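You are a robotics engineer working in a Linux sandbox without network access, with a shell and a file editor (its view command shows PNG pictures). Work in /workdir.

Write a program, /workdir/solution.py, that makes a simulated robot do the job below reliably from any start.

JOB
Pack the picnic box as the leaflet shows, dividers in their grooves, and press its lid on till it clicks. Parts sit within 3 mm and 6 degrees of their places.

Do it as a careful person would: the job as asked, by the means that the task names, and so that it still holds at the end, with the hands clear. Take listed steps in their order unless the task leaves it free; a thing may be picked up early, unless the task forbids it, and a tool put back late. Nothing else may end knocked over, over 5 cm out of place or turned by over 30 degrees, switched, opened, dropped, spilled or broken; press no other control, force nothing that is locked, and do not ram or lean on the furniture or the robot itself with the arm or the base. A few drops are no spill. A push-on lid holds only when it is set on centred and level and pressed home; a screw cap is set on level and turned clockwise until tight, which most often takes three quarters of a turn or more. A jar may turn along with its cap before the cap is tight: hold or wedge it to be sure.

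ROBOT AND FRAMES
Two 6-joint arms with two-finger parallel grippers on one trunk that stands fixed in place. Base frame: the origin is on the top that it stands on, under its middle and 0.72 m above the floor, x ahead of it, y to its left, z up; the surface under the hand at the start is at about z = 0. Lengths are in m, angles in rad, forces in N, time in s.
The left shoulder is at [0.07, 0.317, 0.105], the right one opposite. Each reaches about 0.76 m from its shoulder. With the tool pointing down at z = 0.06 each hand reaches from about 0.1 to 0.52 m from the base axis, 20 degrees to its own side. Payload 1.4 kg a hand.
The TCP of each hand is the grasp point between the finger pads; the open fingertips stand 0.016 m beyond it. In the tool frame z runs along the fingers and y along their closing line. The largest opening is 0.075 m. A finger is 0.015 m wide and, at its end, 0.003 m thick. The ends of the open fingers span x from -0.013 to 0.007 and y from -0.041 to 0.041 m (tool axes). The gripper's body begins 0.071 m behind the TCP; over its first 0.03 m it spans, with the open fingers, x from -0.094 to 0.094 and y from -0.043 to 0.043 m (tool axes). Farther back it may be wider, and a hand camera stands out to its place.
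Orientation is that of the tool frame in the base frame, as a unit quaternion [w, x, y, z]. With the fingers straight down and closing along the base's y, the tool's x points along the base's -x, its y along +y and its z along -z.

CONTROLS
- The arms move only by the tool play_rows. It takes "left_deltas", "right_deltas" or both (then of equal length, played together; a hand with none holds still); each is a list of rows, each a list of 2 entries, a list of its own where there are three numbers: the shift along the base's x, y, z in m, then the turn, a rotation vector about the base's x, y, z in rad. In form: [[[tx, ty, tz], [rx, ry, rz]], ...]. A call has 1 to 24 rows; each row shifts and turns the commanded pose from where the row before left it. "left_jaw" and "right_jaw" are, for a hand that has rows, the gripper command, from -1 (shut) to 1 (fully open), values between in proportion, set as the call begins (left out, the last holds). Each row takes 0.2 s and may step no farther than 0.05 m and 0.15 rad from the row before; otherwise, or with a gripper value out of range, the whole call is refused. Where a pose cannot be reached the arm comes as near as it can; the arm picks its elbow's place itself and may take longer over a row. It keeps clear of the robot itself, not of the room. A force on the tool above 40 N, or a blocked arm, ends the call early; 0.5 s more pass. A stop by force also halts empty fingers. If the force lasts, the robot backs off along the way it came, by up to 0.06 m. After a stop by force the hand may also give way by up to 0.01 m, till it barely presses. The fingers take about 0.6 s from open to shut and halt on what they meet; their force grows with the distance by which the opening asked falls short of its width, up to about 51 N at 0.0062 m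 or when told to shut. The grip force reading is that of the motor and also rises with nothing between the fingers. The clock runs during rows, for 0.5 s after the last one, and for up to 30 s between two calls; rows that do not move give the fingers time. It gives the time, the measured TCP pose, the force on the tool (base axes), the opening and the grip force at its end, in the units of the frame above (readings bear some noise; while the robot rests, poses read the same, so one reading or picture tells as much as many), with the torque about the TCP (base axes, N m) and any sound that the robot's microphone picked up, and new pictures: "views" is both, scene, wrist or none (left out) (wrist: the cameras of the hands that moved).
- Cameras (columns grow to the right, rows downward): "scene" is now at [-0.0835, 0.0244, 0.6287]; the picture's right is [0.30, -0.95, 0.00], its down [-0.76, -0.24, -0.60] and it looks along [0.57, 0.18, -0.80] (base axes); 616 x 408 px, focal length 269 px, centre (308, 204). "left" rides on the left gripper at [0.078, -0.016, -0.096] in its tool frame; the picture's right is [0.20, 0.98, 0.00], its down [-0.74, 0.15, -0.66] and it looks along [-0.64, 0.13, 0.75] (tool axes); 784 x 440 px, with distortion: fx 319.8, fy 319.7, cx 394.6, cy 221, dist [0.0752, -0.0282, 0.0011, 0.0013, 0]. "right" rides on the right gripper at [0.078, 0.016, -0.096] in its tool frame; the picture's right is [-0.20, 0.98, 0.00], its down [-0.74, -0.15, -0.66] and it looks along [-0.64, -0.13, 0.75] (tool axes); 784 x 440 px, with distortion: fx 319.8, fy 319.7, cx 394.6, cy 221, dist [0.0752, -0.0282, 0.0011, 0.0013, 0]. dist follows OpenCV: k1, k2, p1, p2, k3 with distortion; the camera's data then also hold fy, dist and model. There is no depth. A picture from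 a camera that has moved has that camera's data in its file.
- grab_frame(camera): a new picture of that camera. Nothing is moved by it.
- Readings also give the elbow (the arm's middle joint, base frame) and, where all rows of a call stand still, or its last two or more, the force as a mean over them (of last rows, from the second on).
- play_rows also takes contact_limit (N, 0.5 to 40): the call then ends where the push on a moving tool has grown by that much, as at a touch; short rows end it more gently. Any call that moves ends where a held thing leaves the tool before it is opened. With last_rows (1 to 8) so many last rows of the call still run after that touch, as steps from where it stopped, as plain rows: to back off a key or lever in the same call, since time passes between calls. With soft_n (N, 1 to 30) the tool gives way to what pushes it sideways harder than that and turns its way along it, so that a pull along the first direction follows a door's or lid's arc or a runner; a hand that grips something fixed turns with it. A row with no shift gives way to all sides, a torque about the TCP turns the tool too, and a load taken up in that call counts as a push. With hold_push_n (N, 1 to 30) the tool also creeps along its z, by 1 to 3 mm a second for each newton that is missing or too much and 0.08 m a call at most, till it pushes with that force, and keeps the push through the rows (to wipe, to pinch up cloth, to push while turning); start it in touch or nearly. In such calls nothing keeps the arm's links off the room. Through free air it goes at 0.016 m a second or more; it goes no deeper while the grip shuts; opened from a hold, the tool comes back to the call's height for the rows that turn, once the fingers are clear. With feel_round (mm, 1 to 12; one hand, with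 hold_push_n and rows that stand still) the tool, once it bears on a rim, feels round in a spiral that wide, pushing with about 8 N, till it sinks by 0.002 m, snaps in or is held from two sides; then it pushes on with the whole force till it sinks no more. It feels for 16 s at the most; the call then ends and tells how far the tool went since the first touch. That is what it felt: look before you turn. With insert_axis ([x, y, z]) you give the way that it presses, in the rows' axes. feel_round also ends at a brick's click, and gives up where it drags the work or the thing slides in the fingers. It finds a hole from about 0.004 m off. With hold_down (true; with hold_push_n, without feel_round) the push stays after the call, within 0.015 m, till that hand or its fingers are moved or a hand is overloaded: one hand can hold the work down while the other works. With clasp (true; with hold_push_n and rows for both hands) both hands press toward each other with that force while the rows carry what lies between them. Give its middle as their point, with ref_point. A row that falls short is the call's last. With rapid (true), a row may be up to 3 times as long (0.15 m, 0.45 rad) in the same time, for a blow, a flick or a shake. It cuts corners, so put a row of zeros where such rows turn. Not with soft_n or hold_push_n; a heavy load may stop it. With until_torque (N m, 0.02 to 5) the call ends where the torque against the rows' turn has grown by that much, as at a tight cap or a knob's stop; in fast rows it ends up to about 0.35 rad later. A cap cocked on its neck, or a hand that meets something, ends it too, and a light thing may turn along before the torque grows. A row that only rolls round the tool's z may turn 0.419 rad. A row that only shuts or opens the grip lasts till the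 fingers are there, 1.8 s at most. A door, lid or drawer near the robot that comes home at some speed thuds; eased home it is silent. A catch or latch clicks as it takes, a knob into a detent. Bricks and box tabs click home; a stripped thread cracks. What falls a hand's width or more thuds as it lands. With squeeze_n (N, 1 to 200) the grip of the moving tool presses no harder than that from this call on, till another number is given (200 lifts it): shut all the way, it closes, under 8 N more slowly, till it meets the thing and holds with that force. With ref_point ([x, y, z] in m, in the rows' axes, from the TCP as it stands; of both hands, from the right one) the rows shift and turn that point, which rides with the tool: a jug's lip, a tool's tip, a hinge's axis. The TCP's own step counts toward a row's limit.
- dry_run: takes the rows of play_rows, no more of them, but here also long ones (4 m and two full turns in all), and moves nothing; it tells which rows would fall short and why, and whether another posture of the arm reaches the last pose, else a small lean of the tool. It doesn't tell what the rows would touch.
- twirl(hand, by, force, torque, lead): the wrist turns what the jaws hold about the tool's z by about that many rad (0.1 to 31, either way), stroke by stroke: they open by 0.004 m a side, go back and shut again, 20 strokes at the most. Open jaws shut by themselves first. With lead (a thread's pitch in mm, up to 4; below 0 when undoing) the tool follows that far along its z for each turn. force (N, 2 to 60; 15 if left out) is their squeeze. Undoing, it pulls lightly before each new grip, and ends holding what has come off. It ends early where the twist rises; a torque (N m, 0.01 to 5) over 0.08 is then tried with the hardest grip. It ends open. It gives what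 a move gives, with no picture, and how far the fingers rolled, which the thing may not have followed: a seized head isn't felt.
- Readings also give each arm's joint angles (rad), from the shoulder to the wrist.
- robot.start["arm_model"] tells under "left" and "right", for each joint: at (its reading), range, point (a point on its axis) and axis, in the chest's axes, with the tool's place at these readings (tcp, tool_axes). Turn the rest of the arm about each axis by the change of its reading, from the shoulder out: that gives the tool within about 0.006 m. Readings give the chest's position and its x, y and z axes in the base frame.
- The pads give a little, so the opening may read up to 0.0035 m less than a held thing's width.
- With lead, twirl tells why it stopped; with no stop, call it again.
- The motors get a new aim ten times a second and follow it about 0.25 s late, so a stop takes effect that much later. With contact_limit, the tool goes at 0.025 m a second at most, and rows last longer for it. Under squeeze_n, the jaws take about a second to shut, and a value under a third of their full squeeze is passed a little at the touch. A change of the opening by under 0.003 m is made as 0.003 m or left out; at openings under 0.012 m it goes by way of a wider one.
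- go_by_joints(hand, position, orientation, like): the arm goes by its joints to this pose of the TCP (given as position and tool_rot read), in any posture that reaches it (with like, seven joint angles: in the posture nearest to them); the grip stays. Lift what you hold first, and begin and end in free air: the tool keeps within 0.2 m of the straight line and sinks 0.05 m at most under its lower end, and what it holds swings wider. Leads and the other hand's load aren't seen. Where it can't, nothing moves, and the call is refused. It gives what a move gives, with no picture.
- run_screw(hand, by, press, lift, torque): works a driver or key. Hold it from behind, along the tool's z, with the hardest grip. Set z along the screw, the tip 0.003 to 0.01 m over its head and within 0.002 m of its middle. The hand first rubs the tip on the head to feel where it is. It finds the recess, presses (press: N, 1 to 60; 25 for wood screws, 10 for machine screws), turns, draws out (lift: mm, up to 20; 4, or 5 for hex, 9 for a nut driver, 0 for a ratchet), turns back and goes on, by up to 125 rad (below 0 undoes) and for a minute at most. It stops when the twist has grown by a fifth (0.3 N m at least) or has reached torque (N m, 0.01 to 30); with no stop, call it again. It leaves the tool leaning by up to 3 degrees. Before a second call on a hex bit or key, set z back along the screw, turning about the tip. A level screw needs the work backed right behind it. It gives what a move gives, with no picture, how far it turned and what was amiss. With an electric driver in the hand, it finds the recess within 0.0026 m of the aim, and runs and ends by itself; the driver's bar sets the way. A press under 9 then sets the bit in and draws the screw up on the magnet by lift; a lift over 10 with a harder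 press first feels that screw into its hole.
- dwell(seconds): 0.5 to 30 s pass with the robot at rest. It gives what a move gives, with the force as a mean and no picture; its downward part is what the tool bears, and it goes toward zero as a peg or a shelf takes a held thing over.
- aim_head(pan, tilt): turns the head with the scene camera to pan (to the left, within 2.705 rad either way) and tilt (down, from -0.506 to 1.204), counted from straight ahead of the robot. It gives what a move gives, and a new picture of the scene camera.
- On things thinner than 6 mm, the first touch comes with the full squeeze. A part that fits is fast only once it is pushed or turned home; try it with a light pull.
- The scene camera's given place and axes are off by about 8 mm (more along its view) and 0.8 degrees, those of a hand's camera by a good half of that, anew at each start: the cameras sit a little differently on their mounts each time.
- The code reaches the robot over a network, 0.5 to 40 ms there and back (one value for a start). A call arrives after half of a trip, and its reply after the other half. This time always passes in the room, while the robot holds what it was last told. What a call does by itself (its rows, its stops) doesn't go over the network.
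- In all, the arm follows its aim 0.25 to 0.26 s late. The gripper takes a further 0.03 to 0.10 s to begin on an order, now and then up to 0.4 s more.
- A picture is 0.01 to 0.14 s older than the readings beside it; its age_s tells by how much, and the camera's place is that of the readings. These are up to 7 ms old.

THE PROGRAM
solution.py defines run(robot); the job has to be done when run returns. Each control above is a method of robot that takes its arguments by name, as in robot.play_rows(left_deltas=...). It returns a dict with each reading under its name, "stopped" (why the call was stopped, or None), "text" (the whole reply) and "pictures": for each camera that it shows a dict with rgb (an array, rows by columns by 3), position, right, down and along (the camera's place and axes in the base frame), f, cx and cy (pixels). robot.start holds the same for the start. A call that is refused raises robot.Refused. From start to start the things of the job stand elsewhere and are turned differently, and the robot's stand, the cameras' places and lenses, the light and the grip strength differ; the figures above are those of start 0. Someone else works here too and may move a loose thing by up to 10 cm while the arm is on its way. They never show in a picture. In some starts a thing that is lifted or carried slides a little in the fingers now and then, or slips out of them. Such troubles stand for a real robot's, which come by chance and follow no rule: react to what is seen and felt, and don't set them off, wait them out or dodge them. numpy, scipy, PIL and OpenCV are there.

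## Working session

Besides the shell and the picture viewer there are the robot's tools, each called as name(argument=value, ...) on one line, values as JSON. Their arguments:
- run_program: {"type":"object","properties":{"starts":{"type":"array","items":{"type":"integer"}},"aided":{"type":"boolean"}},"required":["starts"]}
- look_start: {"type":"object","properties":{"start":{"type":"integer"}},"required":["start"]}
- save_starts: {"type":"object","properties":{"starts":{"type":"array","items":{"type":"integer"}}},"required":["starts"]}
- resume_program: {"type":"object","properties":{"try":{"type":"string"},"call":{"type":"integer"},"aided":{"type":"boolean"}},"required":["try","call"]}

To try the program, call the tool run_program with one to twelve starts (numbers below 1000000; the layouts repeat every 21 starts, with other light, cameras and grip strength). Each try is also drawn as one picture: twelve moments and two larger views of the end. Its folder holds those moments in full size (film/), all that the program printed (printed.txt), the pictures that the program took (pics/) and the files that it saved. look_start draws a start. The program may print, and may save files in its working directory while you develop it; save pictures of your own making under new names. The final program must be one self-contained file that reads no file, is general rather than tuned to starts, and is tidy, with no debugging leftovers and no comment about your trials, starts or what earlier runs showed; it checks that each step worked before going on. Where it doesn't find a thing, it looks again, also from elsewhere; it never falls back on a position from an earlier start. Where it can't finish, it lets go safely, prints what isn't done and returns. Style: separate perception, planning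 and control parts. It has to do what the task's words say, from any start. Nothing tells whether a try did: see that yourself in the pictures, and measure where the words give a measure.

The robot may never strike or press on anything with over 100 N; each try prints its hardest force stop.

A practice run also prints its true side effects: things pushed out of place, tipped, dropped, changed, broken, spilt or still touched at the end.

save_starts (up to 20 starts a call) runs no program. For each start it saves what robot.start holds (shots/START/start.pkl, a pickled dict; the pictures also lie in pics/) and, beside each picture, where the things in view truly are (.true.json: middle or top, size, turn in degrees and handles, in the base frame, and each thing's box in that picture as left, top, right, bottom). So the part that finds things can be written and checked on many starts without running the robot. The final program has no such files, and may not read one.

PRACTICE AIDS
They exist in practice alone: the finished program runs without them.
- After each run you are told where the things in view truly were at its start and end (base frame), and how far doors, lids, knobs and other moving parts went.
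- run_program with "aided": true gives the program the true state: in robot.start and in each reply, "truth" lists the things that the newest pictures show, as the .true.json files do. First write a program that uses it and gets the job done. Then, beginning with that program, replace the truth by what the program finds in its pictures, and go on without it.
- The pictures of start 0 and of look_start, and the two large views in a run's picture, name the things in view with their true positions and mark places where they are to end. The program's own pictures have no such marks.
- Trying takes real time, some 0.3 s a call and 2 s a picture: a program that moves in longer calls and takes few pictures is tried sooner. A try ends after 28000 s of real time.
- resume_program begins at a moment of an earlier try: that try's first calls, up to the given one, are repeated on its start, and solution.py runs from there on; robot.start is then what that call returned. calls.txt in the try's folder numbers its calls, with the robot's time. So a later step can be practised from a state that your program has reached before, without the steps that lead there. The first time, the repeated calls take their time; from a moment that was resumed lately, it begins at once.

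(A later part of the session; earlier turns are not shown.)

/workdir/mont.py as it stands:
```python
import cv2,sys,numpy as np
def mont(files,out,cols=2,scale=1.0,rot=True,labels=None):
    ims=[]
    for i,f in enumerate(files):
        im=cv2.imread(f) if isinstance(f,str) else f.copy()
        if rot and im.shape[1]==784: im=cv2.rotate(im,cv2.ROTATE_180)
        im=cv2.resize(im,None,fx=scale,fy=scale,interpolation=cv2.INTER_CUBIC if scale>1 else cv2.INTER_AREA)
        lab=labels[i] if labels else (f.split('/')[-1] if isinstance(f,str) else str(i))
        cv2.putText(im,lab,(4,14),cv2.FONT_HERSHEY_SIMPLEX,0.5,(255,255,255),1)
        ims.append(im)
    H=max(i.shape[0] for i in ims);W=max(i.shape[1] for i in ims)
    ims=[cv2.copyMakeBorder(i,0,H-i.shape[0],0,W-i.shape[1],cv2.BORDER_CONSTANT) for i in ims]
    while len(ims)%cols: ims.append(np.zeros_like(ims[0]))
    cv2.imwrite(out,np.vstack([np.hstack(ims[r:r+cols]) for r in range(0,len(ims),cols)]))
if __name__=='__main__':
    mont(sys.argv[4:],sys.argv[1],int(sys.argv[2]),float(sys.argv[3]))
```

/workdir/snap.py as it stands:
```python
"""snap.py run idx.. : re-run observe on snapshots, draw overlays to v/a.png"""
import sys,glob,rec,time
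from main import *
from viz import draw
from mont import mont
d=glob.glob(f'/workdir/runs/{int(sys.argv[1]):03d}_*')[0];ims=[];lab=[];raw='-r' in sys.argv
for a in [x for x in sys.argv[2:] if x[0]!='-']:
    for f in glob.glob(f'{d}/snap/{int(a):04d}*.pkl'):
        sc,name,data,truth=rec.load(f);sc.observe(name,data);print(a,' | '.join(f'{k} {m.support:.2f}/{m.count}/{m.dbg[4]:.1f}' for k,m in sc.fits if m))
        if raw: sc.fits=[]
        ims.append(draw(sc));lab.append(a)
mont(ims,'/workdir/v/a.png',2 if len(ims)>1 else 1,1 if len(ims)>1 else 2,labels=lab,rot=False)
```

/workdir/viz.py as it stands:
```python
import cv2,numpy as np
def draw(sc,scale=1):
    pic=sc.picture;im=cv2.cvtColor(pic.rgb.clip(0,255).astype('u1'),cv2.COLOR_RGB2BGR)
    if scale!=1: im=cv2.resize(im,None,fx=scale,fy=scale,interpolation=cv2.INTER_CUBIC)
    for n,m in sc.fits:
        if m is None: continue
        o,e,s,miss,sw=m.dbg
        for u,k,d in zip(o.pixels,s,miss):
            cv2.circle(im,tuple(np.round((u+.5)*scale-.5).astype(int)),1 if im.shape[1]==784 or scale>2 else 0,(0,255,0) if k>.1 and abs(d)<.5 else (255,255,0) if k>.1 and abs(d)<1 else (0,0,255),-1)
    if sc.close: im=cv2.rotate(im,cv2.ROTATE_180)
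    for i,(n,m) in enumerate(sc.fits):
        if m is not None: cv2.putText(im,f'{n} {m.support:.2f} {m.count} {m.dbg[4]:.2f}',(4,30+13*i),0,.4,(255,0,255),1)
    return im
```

```bash
cd /workdir; grep -v -E "slide|travel| miss" runs/012_*/dev.txt | cut -c1-210 | head -150
```

```text
   0    0.0     4   look scene 4.2s mat 0.84/138 | leaflet 0.88/95 | box found 1.90 1.00/45 | lid found 1.45 0.93/178 | long divider fou 0.97/40 | short divider fo 0.88/40 | roll found 1.60 0.86/22 | roll found
   0    0.0     4 ===  box
   2    7.8    15   look left 0.4s fingers 0.95/146 | mat 0.98/109 | box 0.94/227 | long divider fou 1.00/34 | short divider fo 1.00/31 | omelette found 1 1.00/60
   4    9.2    19   look left 0.3s fingers 0.95/147 | mat 0.98/111 | box 0.96/203 | long divider 1.00/44 | short divider 1.00/30 | omelette 1.00/58
   6   13.2    25   look left 0.3s fingers 0.96/147 | mat 1.00/118 | box 0.81/143 | pink cake found  0.97/40
   6   13.2    25 ===  long divider
   6   13.2    25 pick long divider left [0.1 7.6] [291.1  11.7  25.9] tilt 0 True
  10   24.5    42   look left 0.6s mat 0.97/102 | long divider 0.99/135 | short divider 0.97/58 | omelette 0.98/61 | red cup found 1. 0.90/29 | omelette found 1 1.00/55 | bottle found 1.8 0.97/73
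  12   27.1    46   look left 0.2s mat 0.99/99 | long divider 1.00/135 | short divider 0.97/58 | omelette 1.00/62 | omelette 0.99/69 | bottle 1.00/59
  14   29.3    51   look left 0.2s mat 1.00/52 | long divider 1.00/125 | short divider 1.00/52 | omelette 1.00/52 | omelette 0.97/79 | bottle 1.00/19
  15   31.4    55  shut 2.3 2.8 34.5
  16   33.3    60 bring room 10.0
  19   42.6    86   look left 0.3s mat 0.97/154 | box 0.95/198 | long divider 0.96/80 | pink cake 0.90/40
  21   44.8    93   look left 0.3s mat 1.00/138 | box 0.94/217 | long divider 0.97/79 | pink cake 0.84/43
  23   46.6    99   look left 0.2s mat 0.99/139 | box 0.91/217 | long divider 0.96/79 | pink cake 0.77/43
  25   48.4   104   look left 0.2s mat 1.00/139 | box 0.96/218 | long divider 0.97/79 | pink cake 0.81/43
  28   50.9   113   look left 0.3s mat 1.00/137 | box 0.97/225 | long divider 0.95/80 | pink cake 0.85/46
  30   52.7   119   look left 0.2s mat 1.00/134 | box 0.98/225 | long divider 0.96/80 | pink cake 0.91/45
  32   54.5   126   look left 0.2s mat 1.00/133 | box 0.92/231 | long divider 0.97/76 | pink cake 0.78/46
  32   54.5   126    in 16.0 [   -0.     -0.3    15.6     1.2    -1.3 -3141. ]
  34   56.5   134   look left 0.3s mat 1.00/120 | box 0.95/240 | long divider 0.96/71 | pink cake 0.67/45
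  34   56.5   134    in -0.5 [   -0.1    -0.1     0.4     4.5    -0.5 -3141.2]
  37   59.4   141   look left 0.2s mat 0.99/142 | box 0.92/203 | long divider 0.97/134 | pink cake 0.86/42
  37   59.4   141 DONE long divider 0.56 [   -0.5     0.2     0.7    20.8     5.3 -3140.1]
  39   62.6   148   look left 0.4s fingers 0.95/146 | mat 0.97/90 | box 0.76/187 | long divider 0.87/86 | roll found 1.12 0.60/25
  39   62.6   148 DONE long divider 0.22 [   -0.4     0.3     0.5    -4.2    14.1 -3141. ]
  39   62.6   148 ===  short divider
  39   62.6   148 pick short divider left [0.1 7.3] [263.7  40.1  25.6] tilt 0 True
  41   66.0   155   look left 0.3s mat 0.88/126 | short divider 0.92/92 | red cup 0.92/60 | omelette 1.00/59 | omelette 0.96/56 | bottle 0.89/80
  43   68.3   160   look left 0.2s mat 0.93/115 | short divider 0.91/96 | red cup 0.87/46 | omelette 1.00/64 | omelette 1.00/48 | bottle 0.89/84
  45   70.5   165   look left 0.3s mat 0.99/101 | short divider 0.96/96 | omelette 0.99/69 | omelette 1.00/46 | bottle 0.78/96
  47   72.4   169   look left 0.2s mat 0.99/101 | short divider 0.93/97 | omelette 0.99/70 | omelette 1.00/46 | bottle 0.89/98
  48   74.4   174  shut 2.3 2.8 34.9
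  49   76.4   179 bring room 10.0
  51   79.9   191   look left 0.2s mat 0.96/112 | box 0.91/235 | long divider 0.83/139 | short divider 0.94/66 | omelette 0.90/52
  53   82.1   198   look left 0.3s mat 0.97/101 | box 0.76/253 | long divider 0.82/132 | short divider 0.91/66 | omelette 0.92/39
  56   84.8   206   look left 0.2s mat 1.00/18 | box 0.86/273 | long divider 0.82/137 | short divider 0.86/66 | omelette 1.00/26
  58   86.5   213   look left 0.2s mat 1.00/17 | box 0.86/280 | long divider 0.80/141 | short divider 0.87/61 | omelette 0.94/18
  58   86.5   213    in 16.0 [    2.6     0.5    17.3    13.4    -1.4 -3141.5]
  60   88.5   220   look left 0.2s box 0.94/260 | long divider 0.82/134 | short divider 0.96/52
  60   88.5   220    in -0.5 [    0.5     0.3     0.7     9.1    -3.  -3139.3]
  63   91.4   227   look left 0.3s mat 0.96/103 | box 0.88/254 | long divider 0.82/130 | short divider 0.93/86 | omelette 0.95/40
  63   91.4   227 DONE short divider 0.22 [    0.4     0.      0.5     2.1   -13.  -3138.4]
  65   95.2   235   look left 0.4s fingers 0.96/146 | mat 1.00/120 | box 0.95/151 | long divider 0.98/125 | short divider 0.82/82 | pink cake 0.90/40 | green cake found 0.67/33
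  65   95.2   235 DONE short divider 0.49 [   -0.2     0.8     1.3    -7.1    11.9 -3137.3]
  65   95.2   235 ===  roll
  67   97.8   240   look left 0.9s fingers 0.94/146 | mat 0.94/136 | lid found 1.68 0.92/152 | roll found 1.74 0.96/69 | roll found 1.58 0.97/73
  67   97.8   241 pick roll left [ 0.4 10. ] [493.6 455.9  20.8] tilt 10 True
  69  100.3   246   look left 0.2s fingers 0.94/148 | mat 0.91/140 | roll 0.93/88 | roll 0.95/75 | lid 0.89/212
  71  103.0   251   look left 0.3s fingers 0.95/148 | mat 0.98/100 | roll 1.00/97 | roll 0.95/76 | lid 0.93/135
  73  105.2   255   look left 0.2s fingers 0.91/149 | mat 1.00/92 | roll 0.99/109 | roll 0.95/82 | lid 0.95/62
  74  107.3   259  shut 31.6 35.8 9.6
  75  109.3   264 bring room 3.6404557177755685
  77  112.1   271   look left 0.4s fingers 0.96/115 | mat 0.98/132 | box 1.00/142 | long divider 0.96/116 | short divider 0.78/18 | roll 0.64/80 | lid 0.90/122
  79  114.6   278   look left 0.4s fingers 0.95/115 | mat 0.99/122 | box 0.98/132 | long divider 0.90/190 | short divider 0.47/30 | roll 0.54/79 | lid 0.88/106
  81  116.6   284   look left 0.5s fingers 0.93/115 | mat 1.00/121 | box 0.99/134 | long divider 0.96/198 | WIDE | short divider 1.00/18 | roll 0.59/80 | lid 0.91/100
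  83  118.6   290   look left 0.3s fingers 0.94/115 | mat 0.99/123 | box 0.99/132 | long divider 0.94/192 | short divider 0.70/23 | roll 0.53/79 | lid 0.84/107
  85  121.3   299   look left 0.4s fingers 0.92/99 | mat 1.00/125 | box 0.96/136 | long divider 0.92/216 | short divider 0.81/68 | roll 0.29/38 | lid 0.88/69
  87  123.3   305   look left 0.4s fingers 0.92/105 | mat 0.98/128 | box 0.94/130 | long divider 0.89/214 | short divider 0.78/64 | roll 0.45/49 | lid 0.93/74
  90  126.5   311   look left 0.3s fingers 0.93/150 | mat 0.99/143 | box 0.98/146 | long divider 0.96/184 | short divider 0.77/22 | roll 0.89/63 | lid 0.89/112
  90  126.5   311 DONE roll 0.65 [   -0.1    -1.9     0.6    -2.4    -4.7 -1213.4]
  90  126.5   311 ===  roll
  90  126.5   311 pick roll left [ 1.8 10. ] [476.  588.4  14.8] tilt 15 True
  92  129.9   318   look left 0.4s fingers 0.88/148 | mat 0.99/153 | WIDE | roll 0.87/63 | lid 0.92/74
  94  132.8   323   look left 0.3s fingers 0.95/148 | mat 0.97/155 | WIDE | roll 0.82/96 | lid 0.95/82
  96  135.1   328   look left 0.3s fingers 0.92/148 | mat 0.64/158 | roll 0.72/85 | lid 0.93/70
  98  137.4   334   look left 0.3s fingers 0.91/148 | mat 0.96/159 | roll 0.68/98 | lid 0.91/57
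  99  139.7   338  shut 30.8 35.8 10.1
 100  141.8   343 bring room 1.8637672304758615
 102  145.0   352   look left 0.4s fingers 0.93/134 | mat 1.00/103 | box 1.00/147 | long divider 0.98/169 | short divider 0.99/87 | roll 0.78/65 | roll 0.42/74
 102  145.0   352 SETBACK it is not seen in the fingers
 102  145.0   352 ===  roll
 103  146.2   355  shut 29.6 35.8 3.9
 103  146.2   355 bring room 1.8844080556051759
 105  147.1   359   look left 0.3s fingers 0.94/134 | mat 1.00/103 | box 1.00/148 | long divider 0.96/170 | short divider 1.00/87 | roll 0.81/64 | roll 0.43/74
 105  147.1   359 SETBACK it is not seen in the fingers
 105  147.1   359 ===  roll
 106  148.2   361  shut 29.6 35.8 4.8
 106  148.2   361 bring room 10.0
 108  151.0   369   look left 0.4s fingers 0.94/135 | mat 0.69/110 | roll 0.62/74 | green cake found 0.82/28
 110  154.3   378   look left 0.2s fingers 0.93/136 | mat 1.00/27 | roll 0.69/75
 113  157.4   384   look left 0.1s fingers 0.96/147 | mat 0.81/85 | roll 0.86/71
 113  157.4   384 DONE roll inf [-133.5 -324.7   -8.5   -6.7   -6.5  359.2]
 113  157.4   384 ===  roll
 113  157.4   385 pick roll left [ 1.2 10. ] [302.4 539.8  15.2] tilt 0 True
 115  159.2   389   look left 0.2s fingers 0.96/148 | mat 0.91/159 | roll 0.83/81 | green cake 0.75/16 | blue cup found 1 0.93/27
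 117  161.9   394   look left 0.1s fingers 0.97/148 | mat 0.99/122 | roll 0.83/94
 119  164.0   399   look left 0.1s fingers 0.97/148 | mat 0.85/71 | roll 0.89/106
 121  165.7   403   look left 0.1s fingers 0.97/148 | mat 1.00/72 | roll 0.89/105
 122  167.7   406  shut 31.2 35.8 10.4
 123  169.9   412 bring room 1.5028906085874267
 125  172.6   421   look left 0.4s fingers 0.92/130 | mat 1.00/96 | box 1.00/147 | long divider 0.98/191 | short divider 0.93/56 | roll 0.84/68 | roll 0.57/81 | omelette 1.00/34
 127  175.0   428   look left 0.3s fingers 0.93/130 | mat 1.00/94 | box 0.99/160 | long divider 1.00/200 | short divider 0.87/47 | roll 0.88/74 | roll 0.47/81 | omelette 1.00/23
 129  176.9   433   look left 0.4s fingers 0.92/130 | mat 1.00/94 | box 1.00/161 | long divider 0.91/199 | short divider 0.85/47 | roll 0.89/75 | roll 0.48/81 | omelette 1.00/25
 131  178.8   439   look left 0.4s fingers 0.92/130 | mat 1.00/94 | box 0.99/159 | long divider 0.90/199 | short divider 0.87/47 | roll 0.95/74 | roll 0.46/81 | omelette 1.00/25
 133  181.4   446   look left 0.4s fingers 0.88/130 | mat 1.00/89 | box 0.99/148 | long divider 0.88/241 | short divider 0.69/98 | roll 0.89/84 | roll 0.71/59
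 135  183.3   452   look left 0.5s fingers 0.92/126 | mat 1.00/84 | box 0.99/151 | long divider 0.95/124 | short divider 0.69/101 | roll 0.93/86 | roll 0.74/57
 138  186.8   460   look left 0.3s fingers 0.90/155 | mat 1.00/101 | box 0.99/178 | long divider 0.99/194 | short divider 0.98/44 | roll 0.92/73 | roll 0.96/69 | omelette 1.00/24
 138  186.8   460 DONE roll 0.17 [ 0.2 -0.3  0.3  4.7  0.2  0.4]
 138  186.8   460 ===  roll
 140  190.7   468   look left 0.6s fingers 0.89/155 | mat 0.91/95 | lid 0.92/373 | roll found 1.63 1.00/66 | roll found 1.60 0.99/76
 140  190.7   468 pick roll left [ 2.3 10. ] [555.  552.6  20.8] tilt 15 True
 142  196.4   477   look left 0.2s fingers 0.94/149 | mat 0.96/188 | roll 0.91/78 | lid 0.90/312
 144  198.8   484   look left 0.2s fingers 0.96/149 | mat 0.87/198 | WIDE | roll 0.86/88 | lid 0.90/295
 146  200.8   488   look left 0.3s fingers 0.94/149 | mat 0.55/205 | WIDE | roll 0.85/96 | WIDE | lid 0.95/258
 148  202.8   493   look left 0.3s fingers 0.94/149 | mat 0.53/187 | WIDE | roll 0.88/97 | WIDE | lid 0.94/258
 150  204.7   498   look left 0.3s fingers 0.93/149 | mat 0.99/169 | WIDE | roll 0.87/95 | WIDE | lid 0.88/261
 150  204.7   498 SETBACK the hand does not get where it should
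 150  204.7   498 ===  roll
 151  206.5   501 pick roll left [3.  8.2] [555.9 554.   20.2] tilt 29 False
 153  212.6   512   look left 0.3s fingers 0.92/149 | mat 0.98/90 | roll 1.00/89 | roll 0.97/69 | WIDE | lid 0.91/281
 155  216.0   520   look left 0.2s fingers 0.93/149 | mat 1.00/86 | roll 1.00/96 | roll 1.00/65 | lid 0.90/315
 157  218.3   526   look left 0.3s fingers 0.93/149 | mat 0.97/90 | roll 0.93/104 | roll 0.95/40 | lid 0.92/356
 158  220.6   530  shut 30.0 35.8 4.9
 159  222.7   535 bring room 9.12305638563667
 161  224.8   544   look left 0.1s fingers 0.90/123 | mat 0.40/25 | roll 0.76/74
 163  227.9   552   look left 0.1s roll 0.77/74
 166  231.1   558   look left 0.1s mat 0.07/27 | roll 0.71/100
 166  231.1   558 DONE roll inf [-177.3 -322.1   -8.8  -14.8    5.   891.6]
 166  231.1   558 ===  roll
 166  231.1   559 pick roll left [ 1.2 10. ] [304.6 538.6  15.1] tilt 1 True
 168  236.2   567   look left 0.2s mat 0.89/153 | roll 0.70/81 | blue cup 0.83/24
 170  239.0   573   look left 0.1s mat 0.98/126 | roll 0.83/93
 172  241.1   577   look left 0.1s mat 0.79/75 | roll 0.80/104
 173  243.2   579  shut 30.8 35.8 8.3
 174  245.3   584 bring room 1.108518625021682
 176  248.3   592   look left 0.4s mat 1.00/104 | box 0.99/139 | long divider 0.98/156 | short divider 0.89/46 | roll 0.88/67 | roll 0.91/74 | roll 0.51/78 | omelette 1.00/62
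 176  248.3   592 SETBACK it is not seen in the fingers
 176  248.3   592 ===  roll
 177  249.5   594  shut 29.6 35.8 4.4
 177  249.5   594 bring room 1.108518625021678
 179  250.4   598   look left 0.3s mat 0.95/103 | box 0.99/140 | long divider 0.99/158 | short divider 0.89/47 | roll 0.90/69 | roll 0.90/73 | roll 0.56/78 | omelette 0.98/62
 181  252.7   605   look left 0.3s mat 1.00/108 | box 0.83/156 | long divider 0.91/188 | WIDE | short divider 1.00/60 | WIDE | roll 0.92/90 | WIDE | roll 0.95/79 | roll 0.56/78 | omelette 1.00/68
 183  254.6   611   look left 0.4s mat 1.00/106 | box 0.98/152 | long divider 0.96/191 | short divider 1.00/60 | roll 0.87/89 | roll 0.95/77 | roll 0.55/78 | omelette 1.00/67
 185  257.1   618   look left 0.4s mat 1.00/81 | box 0.80/181 | long divider 0.95/248 | short divider 0.83/86 | roll 0.95/107 | roll 0.98/90 | roll 0.64/59 | omelette 0.95/41
 188  260.2   624   look left 0.3s mat 1.00/112 | box 0.95/175 | long divider 0.96/184 | short divider 0.98/58 | roll 0.90/89 | roll 1.00/78 | roll 0.96/69 | omelette 1.00/67
 188  260.2   624 DONE roll 0.21 [ -0.6  -0.1  -0.1   0.3  -3.  353.1]
 188  260.2   625 ===  short divider
 188  260.2   625 pick short divider left [ 0.1 10. ] [358.4 236.6  26.9] tilt 7 True
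 190  262.5   629   look left 0.3s mat 0.98/114 | box 0.80/244 | long divider 0.83/136 | short divider 0.82/77 | roll 0.92/39 | roll 0.96/26 | omelette 0.98/54 | lid 0.93/71
 192  264.6   634   look left 0.3s mat 1.00/101 | box 0.82/260 | long divider 0.80/132 | short divider 0.75/80 | roll 1.00/17 | roll 0.95/22 | omelette 0.98/41 | lid 0.91/64
 194  266.8   639   look left 0.2s mat 1.00/30 | box 0.87/288 | long divider 0.84/126 | short divider 0.80/86 | lid 0.91/45
 195  269.3   644  shut 2.3 2.8 34.0
 196  271.2   649 bring room 10.0
 198  272.2   653   look left 0.4s mat 0.96/127 | WIDE | box 0.88/214 | long divider 0.84/145 | short divider 0.91/69 | roll 0.95/40 | roll 0.96/27 | roll 0.86/22 | omelette 0.96/51 | lid 0.91/101
 200  274.5   660   look left 0.3s mat 1.00/116 | box 0.84/256 | long divider 0.82/146 | short divider 0.90/71 | roll 0.95/37 | omelette 0.97/38 | lid 0.91/89
 202  276.4   665   look left 0.3s mat 1.00/114 | box 0.81/257 | long divider 0.86/144 | short divider 0.92/71 | roll 0.97/38 | omelette 0.95/37 | lid 0.92/87
 205  279.1   673   look left 0.3s mat 0.99/112 | box 0.88/266 | long divider 0.81/145 | short divider 0.90/71 | roll 0.94/36 | omelette 0.96/28 | lid 0.87/75
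 207  281.0   679   look left 0.3s mat 1.00/110 | box 0.86/280 | long divider 0.83/145 | short divider 0.89/66 | roll 0.97/35 | omelette 1.00/22 | lid 0.93/68
 207  281.0   679    in 16.0 [   1.2   -0.5   17.3   -5.4   -4.2 3138.1]
```

```bash
cd /workdir; awk '$1>=140 && $1<=152' runs/012_*/dev.txt | cut -c1-200;  awk '$1>=207' runs/012_*/dev.txt | cut -c1-230 | head -90
```

```text
 140  190.7   468   look left 0.6s fingers 0.89/155 | mat 0.91/95 | lid 0.92/373 | roll found 1.63 1.00/66 | roll found 1.60 0.99/76
 140  190.7   468 pick roll left [ 2.3 10. ] [555.  552.6  20.8] tilt 15 True
 141  196.4   475    travel [ 0.4 -0.3 -0.   2.7  2.1 -2.6]
 142  196.4   477   look left 0.2s fingers 0.94/149 | mat 0.96/188 | roll 0.91/78 | lid 0.90/312
 143  198.8   482    slide [ 0.4  0.1  0.9  1.4 -3.3  0.6] [1.9 0.3 1.4]
 144  198.8   484   look left 0.2s fingers 0.96/149 | mat 0.87/198 | WIDE | roll 0.86/88 | lid 0.90/295
 144  198.8   484    miss [-1.3  1.8  0.6 -8.4 14.  20.1]
 145  200.8   486    slide [ 1.3  1.6  1.6  2.9 -8.5  1.9] [-3.2 -1.2 -0.1]
 146  200.8   488   look left 0.3s fingers 0.94/149 | mat 0.55/205 | WIDE | roll 0.85/96 | WIDE | lid 0.95/258
 146  200.8   488    miss [  2.   -0.2  -0.2  -5.1   5.7 -23.5]
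 147  202.8   491    slide [  3.2   3.3   2.6   5.5 -21.8   1.3] [-2.3 -1.  -0.7]
 148  202.8   493   look left 0.3s fingers 0.94/149 | mat 0.53/187 | WIDE | roll 0.88/97 | WIDE | lid 0.94/258
 148  202.8   493    miss [ -1.1  -2.5   0.1  -1.7  15.  -19. ]
 149  204.7   496    slide [ 0.2  1.3 -1.9 -0.2  1.4 -0.5] [3.  1.3 0.4]
 150  204.7   498   look left 0.3s fingers 0.93/149 | mat 0.99/169 | WIDE | roll 0.87/95 | WIDE | lid 0.88/261
 150  204.7   498    miss [-3.2 -3.  -1.8 -8.5 18.8 -6.7]
 150  204.7   498 SETBACK the hand does not get where it should
 150  204.7   498 ===  roll
 151  206.5   501    slide [  26.8   11.6    4.4   46.9 -122.6   -2.3] [-11.5  -4.5  -5.7]
 151  206.5   501 pick roll left [3.  8.2] [555.9 554.   20.2] tilt 29 False
 152  212.6   509    travel [  0.7  -1.9  -2.  -14.4   2.9   1.4]
 207  281.0   679   look left 0.3s mat 1.00/110 | box 0.86/280 | long divider 0.83/145 | short divider 0.89/66 | roll 0.97/35 | omelette 1.00/22 | lid 0.93/68
 207  281.0   679    in 16.0 [   1.2   -0.5   17.3   -5.4   -4.2 3138.1]
 208  283.1   684    slide [ 0.2  0.1  1.4 -3.1 -3.1  2.6] [ 1.4 -0.2  4.9]
 209  283.1   685   look left 0.3s mat 0.95/22 | box 0.88/294 | long divider 0.84/141 | short divider 0.94/51 | roll 1.00/21 | lid 0.93/58
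 209  283.1   685    in -0.5 [    0.8    -0.3     0.7     9.5     0.7 -3140.5]
 211  286.0   689    slide [ 0.1 -1.8 -0.7  3.3 -3.8 -3.3] [-1.  -0.1 -0.9]
 212  286.0   691   look left 0.3s mat 1.00/114 | box 0.92/248 | long divider 0.85/140 | short divider 0.97/77 | roll 0.95/38 | roll 1.00/22 | omelette 0.98/42 | lid 0.92/88
 212  286.0   691 DONE short divider 0.13 [    0.2    -0.4     0.1     7.7    -4.5 -3136.8]
 213  289.9   695    travel [-1.6  0.5  0.1  4.2  3.6  4.1]
 214  289.9   697   look left 0.2s mat 1.00/121 | box 0.95/158 | long divider 0.98/125 | short divider 0.84/81 | roll 0.74/35 | roll 0.88/75 | pink cake 0.82/40
 214  289.9   697 DONE short divider 0.11 [    0.3     0.1    -0.1    12.4     8.2 -3138.5]
 214  289.9   697 ===  roll
 214  289.9   698 pick roll left [3.4 0.4] [462.5 245.   25.3] tilt 0 True
 215  293.3   702    travel [ 0.3  2.6 -0.5  0.5  5.  -6.6]
 216  293.3   703   look left 0.3s mat 0.99/130 | box 0.98/157 | long divider 0.99/111 | roll 0.93/70 | roll 0.95/83 | roll 0.95/55 | lid 0.96/180
 216  293.3   704 SETBACK no grip reaches it
 216  293.3   704 ===  roll
 217  293.3   706   look scene 0.6s roll found 1.69 1.00/25
 218  297.0   709    travel [-0.6  2.2  3.4 -2.5 -9.5  9.4]
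 219  297.0   711   look left 0.1s mat 0.93/116 | lid 0.92/182
 220  299.5   714    travel [ 0.1 -0.2  2.1 -4.4 -6.7  5.5]
 221  299.5   716   look left 0.1s mat 0.82/168 | blue cup 0.82/71 | lid 0.93/255
 222  302.4   719    travel [  2.2   0.1   0.7   2.4   0.7 -10.9]
 223  303.3   720    travel [ 0.4  0.4  0.5  2.5  3.7 -1.2]
 224  304.3   723   look scene 0.2s 
 225  305.9   726   look scene 0.0s 
 226  307.7   729   look scene 0.3s roll found 1.14 0.67/24
 227  310.9   734 STOP stopped in row 10 (left hand): the force on the tool passed its limit at 50 N (the readings are from after the stop); the commanded pose is now the measured one [('stopped in row 10 (left hand)', 'the force 
 227  310.9   734 SETBACK stopped in row 10 (left hand): the force on the tool passed its limit at 50 N (the readings are from after the stop); the commanded pose is now the measured one
 227  310.9   734 ===  roll
 228  311.7   735 STOP None [('left hand out of reach, approached as far as the arm can', "row 1 (row 1: the arm can't take that pose from this posture; short by 0.007 m and 0.017 rad)")]
 228  311.7   735 SETBACK the arm does not reach there
 228  311.7   735 ===  roll
 229  312.6   736 STOP None [('left hand out of reach, approached as far as the arm can', "row 2 (row 2: the arm can't take that pose from this posture; short by 0.01 m and 0.017 rad)")]
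 229  312.6   736 SETBACK the arm does not reach there
 229  312.6   736 ===  roll
 230  313.5   738 STOP None [('left hand out of reach, approached as far as the arm can', "row 2 (row 2: the arm can't take that pose from this posture; short by 0.01 m and 0.017 rad)")]
 230  313.5   738 SETBACK the arm does not reach there
 230  313.5   738 ===  roll
 231  314.3   739 STOP None [('left hand out of reach, approached as far as the arm can', "row 1 (row 1: the arm can't take that pose from this posture; short by 0.005 m and 0.017 rad)")]
 231  314.3   739 SETBACK the arm does not reach there
 231  314.3   739 ===  roll
 232  315.2   740 STOP None [('left hand out of reach, approached as far as the arm can', 'row 2 (row 2: joint 4 at its end (1 is at the shoulder); short by 0.007 m and 0.052 rad)')]
 232  315.2   740 SETBACK the arm does not reach there
 232  315.2   740 ===  roll
 233  316.1   741 STOP None [('left hand out of reach, approached as far as the arm can', "row 2 (row 2: the arm can't take that pose from this posture; short by 0.008 m and 0.052 rad)")]
 233  316.1   741 SETBACK the arm does not reach there
 233  316.1   741 ===  roll
 234  317.1   742 STOP None [('left hand out of reach, approached as far as the arm can', 'row 2 (row 2: joint 4 at its end (1 is at the shoulder); short by 0.015 m and 0.035 rad)')]
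 234  317.1   742 SETBACK the arm does not reach there
 234  317.1   742 ===  roll
 235  318.0   743 STOP None [('left hand out of reach, approached as far as the arm can', 'row 2 (row 2: joint 4 at its end (1 is at the shoulder); short by 0.013 m and 0.035 rad)')]
 235  318.0   743 SETBACK the arm does not reach there
 235  318.0   743 ===  roll
 236  318.9   744 STOP None [('left hand out of reach, approached as far as the arm can', 'row 2 (row 2: joint 4 at its end (1 is at the shoulder); short by 0.005 m and 0.017 rad)')]
 236  318.9   744 SETBACK the arm does not reach there
 236  318.9   744 ===  roll
 236  318.9   745 pick roll left [4.4 8.1] [568.  697.4  14.9] tilt 48 False
 237  321.6   749    travel [ -1.7  -1.6  -3.9  66.8 -86.3   8.1]
 238  321.6   751   look left 0.1s mat 0.01/76 | roll 0.83/92
 239  324.5   756    slide [  2.    5.5   2.7 -63.3  75.    5. ] [-0.5 -0.6  0.8]
 240  324.5   758   look left 0.1s mat 0.02/92 | roll 0.94/100
 240  324.5   758    miss [ -1.3  -4.7  -3.5  60.5 -72.7   1.1]
 241  326.3   761    slide [  1.6   5.    2.4 -61.1  73.1   0.4] [-0.3 -0.9  0.4]
 242  326.3   762   look left 0.1s mat 0.01/92 | roll 0.92/99
 242  326.3   762    miss [ -1.1  -4.5  -3.4  58.8 -71.2   2. ]
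 243  328.0   764    slide [  1.4   4.8   2.2 -59.4  71.7  -0.4] [0.3 0.1 1.4]
 244  328.0   766   look left 0.1s mat 0.00/92 | roll 0.98/99
 244  328.0   766    miss [ -1.   -4.5  -3.1  57.5 -70.3   2.9]
 245  330.2   770    slide [  7.5  -0.6   6.  -44.8  66.8  -0.5] [-0.7 -0.2  0.3]
 246  330.2   771   look left 0.4s mat 0.58/110 | WIDE | roll 0.82/108
 246  330.2   771    miss [  -7.1   -4.9   -5.2  111.2 -124.5   57.6]
 247  332.3   775    slide [   7.7    5.5    3.1 -109.4  128.9  -55.3] [-0.7 -0.4 -0.2]
 248  332.3   776   look left 0.3s mat 0.58/109 | roll 0.81/108
 248  332.3   776    miss [  -7.    -4.9   -4.9  109.  -122.8   71.1]
 249  334.2   779    slide [   7.5    5.4    3.  -106.3  128.1  -68.7] [-0.7  0.2  0.8]
 250  334.2   781   look left 0.3s mat 0.59/109 | roll 0.79/107
 250  334.2   781    miss [  -7.1   -4.7   -4.7  105.9 -122.1   57.1]
 250  334.2   781 SETBACK the hand does not get where it should
 250  334.2   781 ===  roll
 251  336.4   784    slide [ 2.6 -0.5 -3.   9.3 -0.8  1.3] [ 0.6 -0.1 -1.3]
 251  336.4   784 pick roll left [ 3.5 10. ] [567.7 694.3  13.1] tilt 44 True
 252  338.1   787    travel [ -2.   -4.9  -1.4  32.8 -32.6  -2. ]
 253  338.1   789   look left 0.1s mat 0.06/89 | WIDE | roll 0.85/94
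 254  341.0   793    slide [  5.3  -1.2  13.2 -45.9  64.7  -6.6] [-0.1 -1.4  0. ]
 255  341.0   795   look left 0.1s mat 0.72/99 | roll 0.98/100
 255  341.0   795    miss [ -4.8  -0.2 -15.   44.  -62.1  17. ]
 256  342.6   797    slide [  5.   -0.1  13.7 -44.2  63.2 -15.1] [ 0.1 -0.3  0.1]
 257  342.6   800   look left 0.1s mat 0.72/99 | roll 0.87/100
 257  342.6   800    miss [ -4.6  -0.2 -14.8  44.6 -61.5  17.1]
```

```bash
cd /workdir; python3 zm.py 12 3 260 170 79:385:290 96:385:290 102:385:290 127:385:290 146:385:290 163:385:290 >/dev/null
```

```text
(no output)
```

View /workdir/v/a.png

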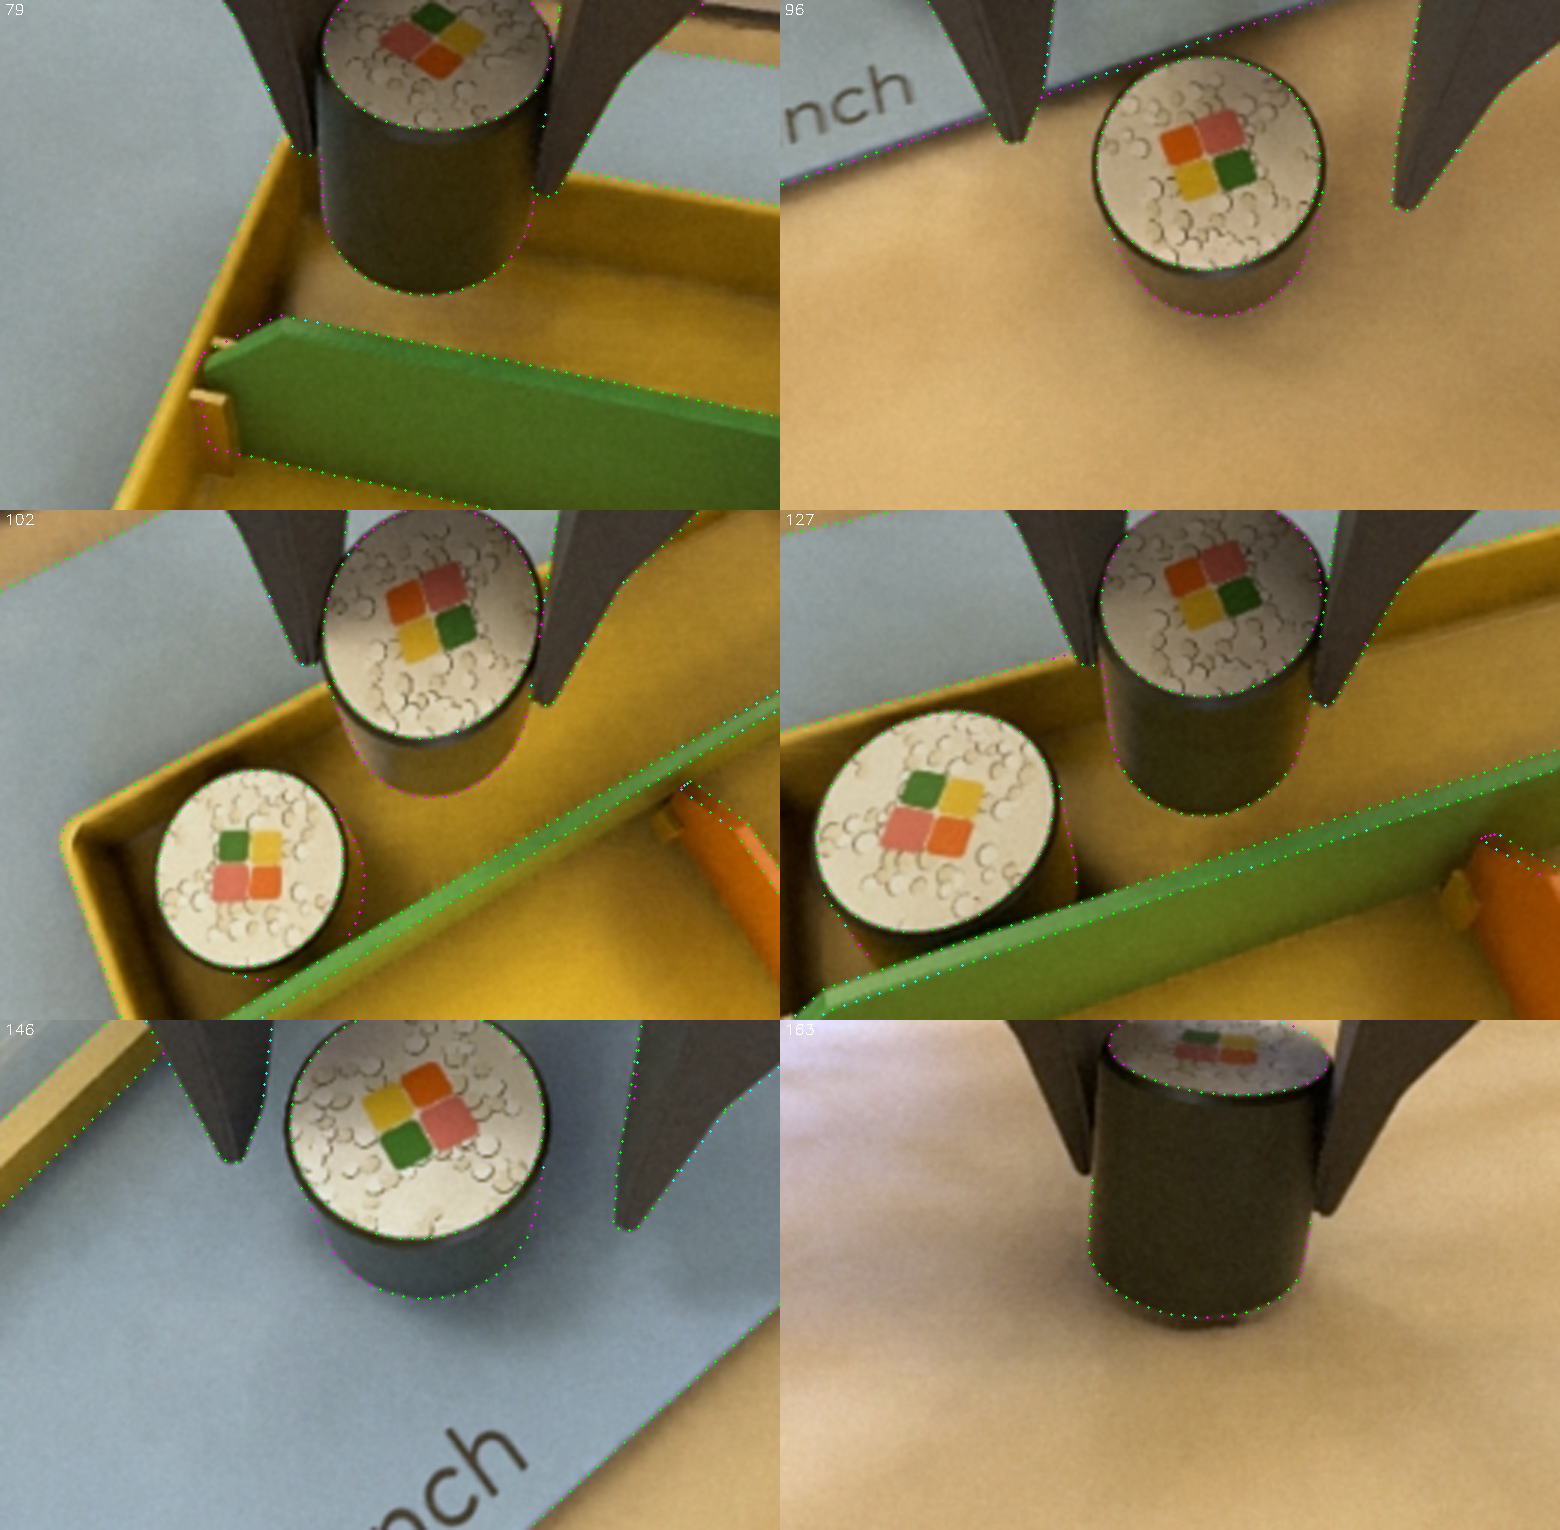

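```bash
cd /workdir; python3 snap.py 12 144 148 217 219 226 238; ls runs/012_*/film
```

```text
144 fingers 0.96/149/-0.0 | mat 0.87/198/0.6 | roll 0.86/88/-0.0 | lid 0.90/295/0.2
148 fingers 0.94/149/-0.0 | mat 0.53/187/-0.2 | roll 0.88/97/0.0 | lid 0.94/258/0.1
217 roll found 1.69 1.00/25/0.0
219 mat 0.93/116/-0.0 | lid 0.92/182/0.2
226 roll found 1.14 0.67/24/-0.0
238 mat 0.01/76/-0.0 | roll 0.83/92/-0.1
00_0s.png
01_27s.png
02_45s.png
03_68s.png
04_95s.png
05_121s.png
06_145s.png
07_183s.png
08_239s.png
09_294s.png
10_308s.png
11_366s.png
```

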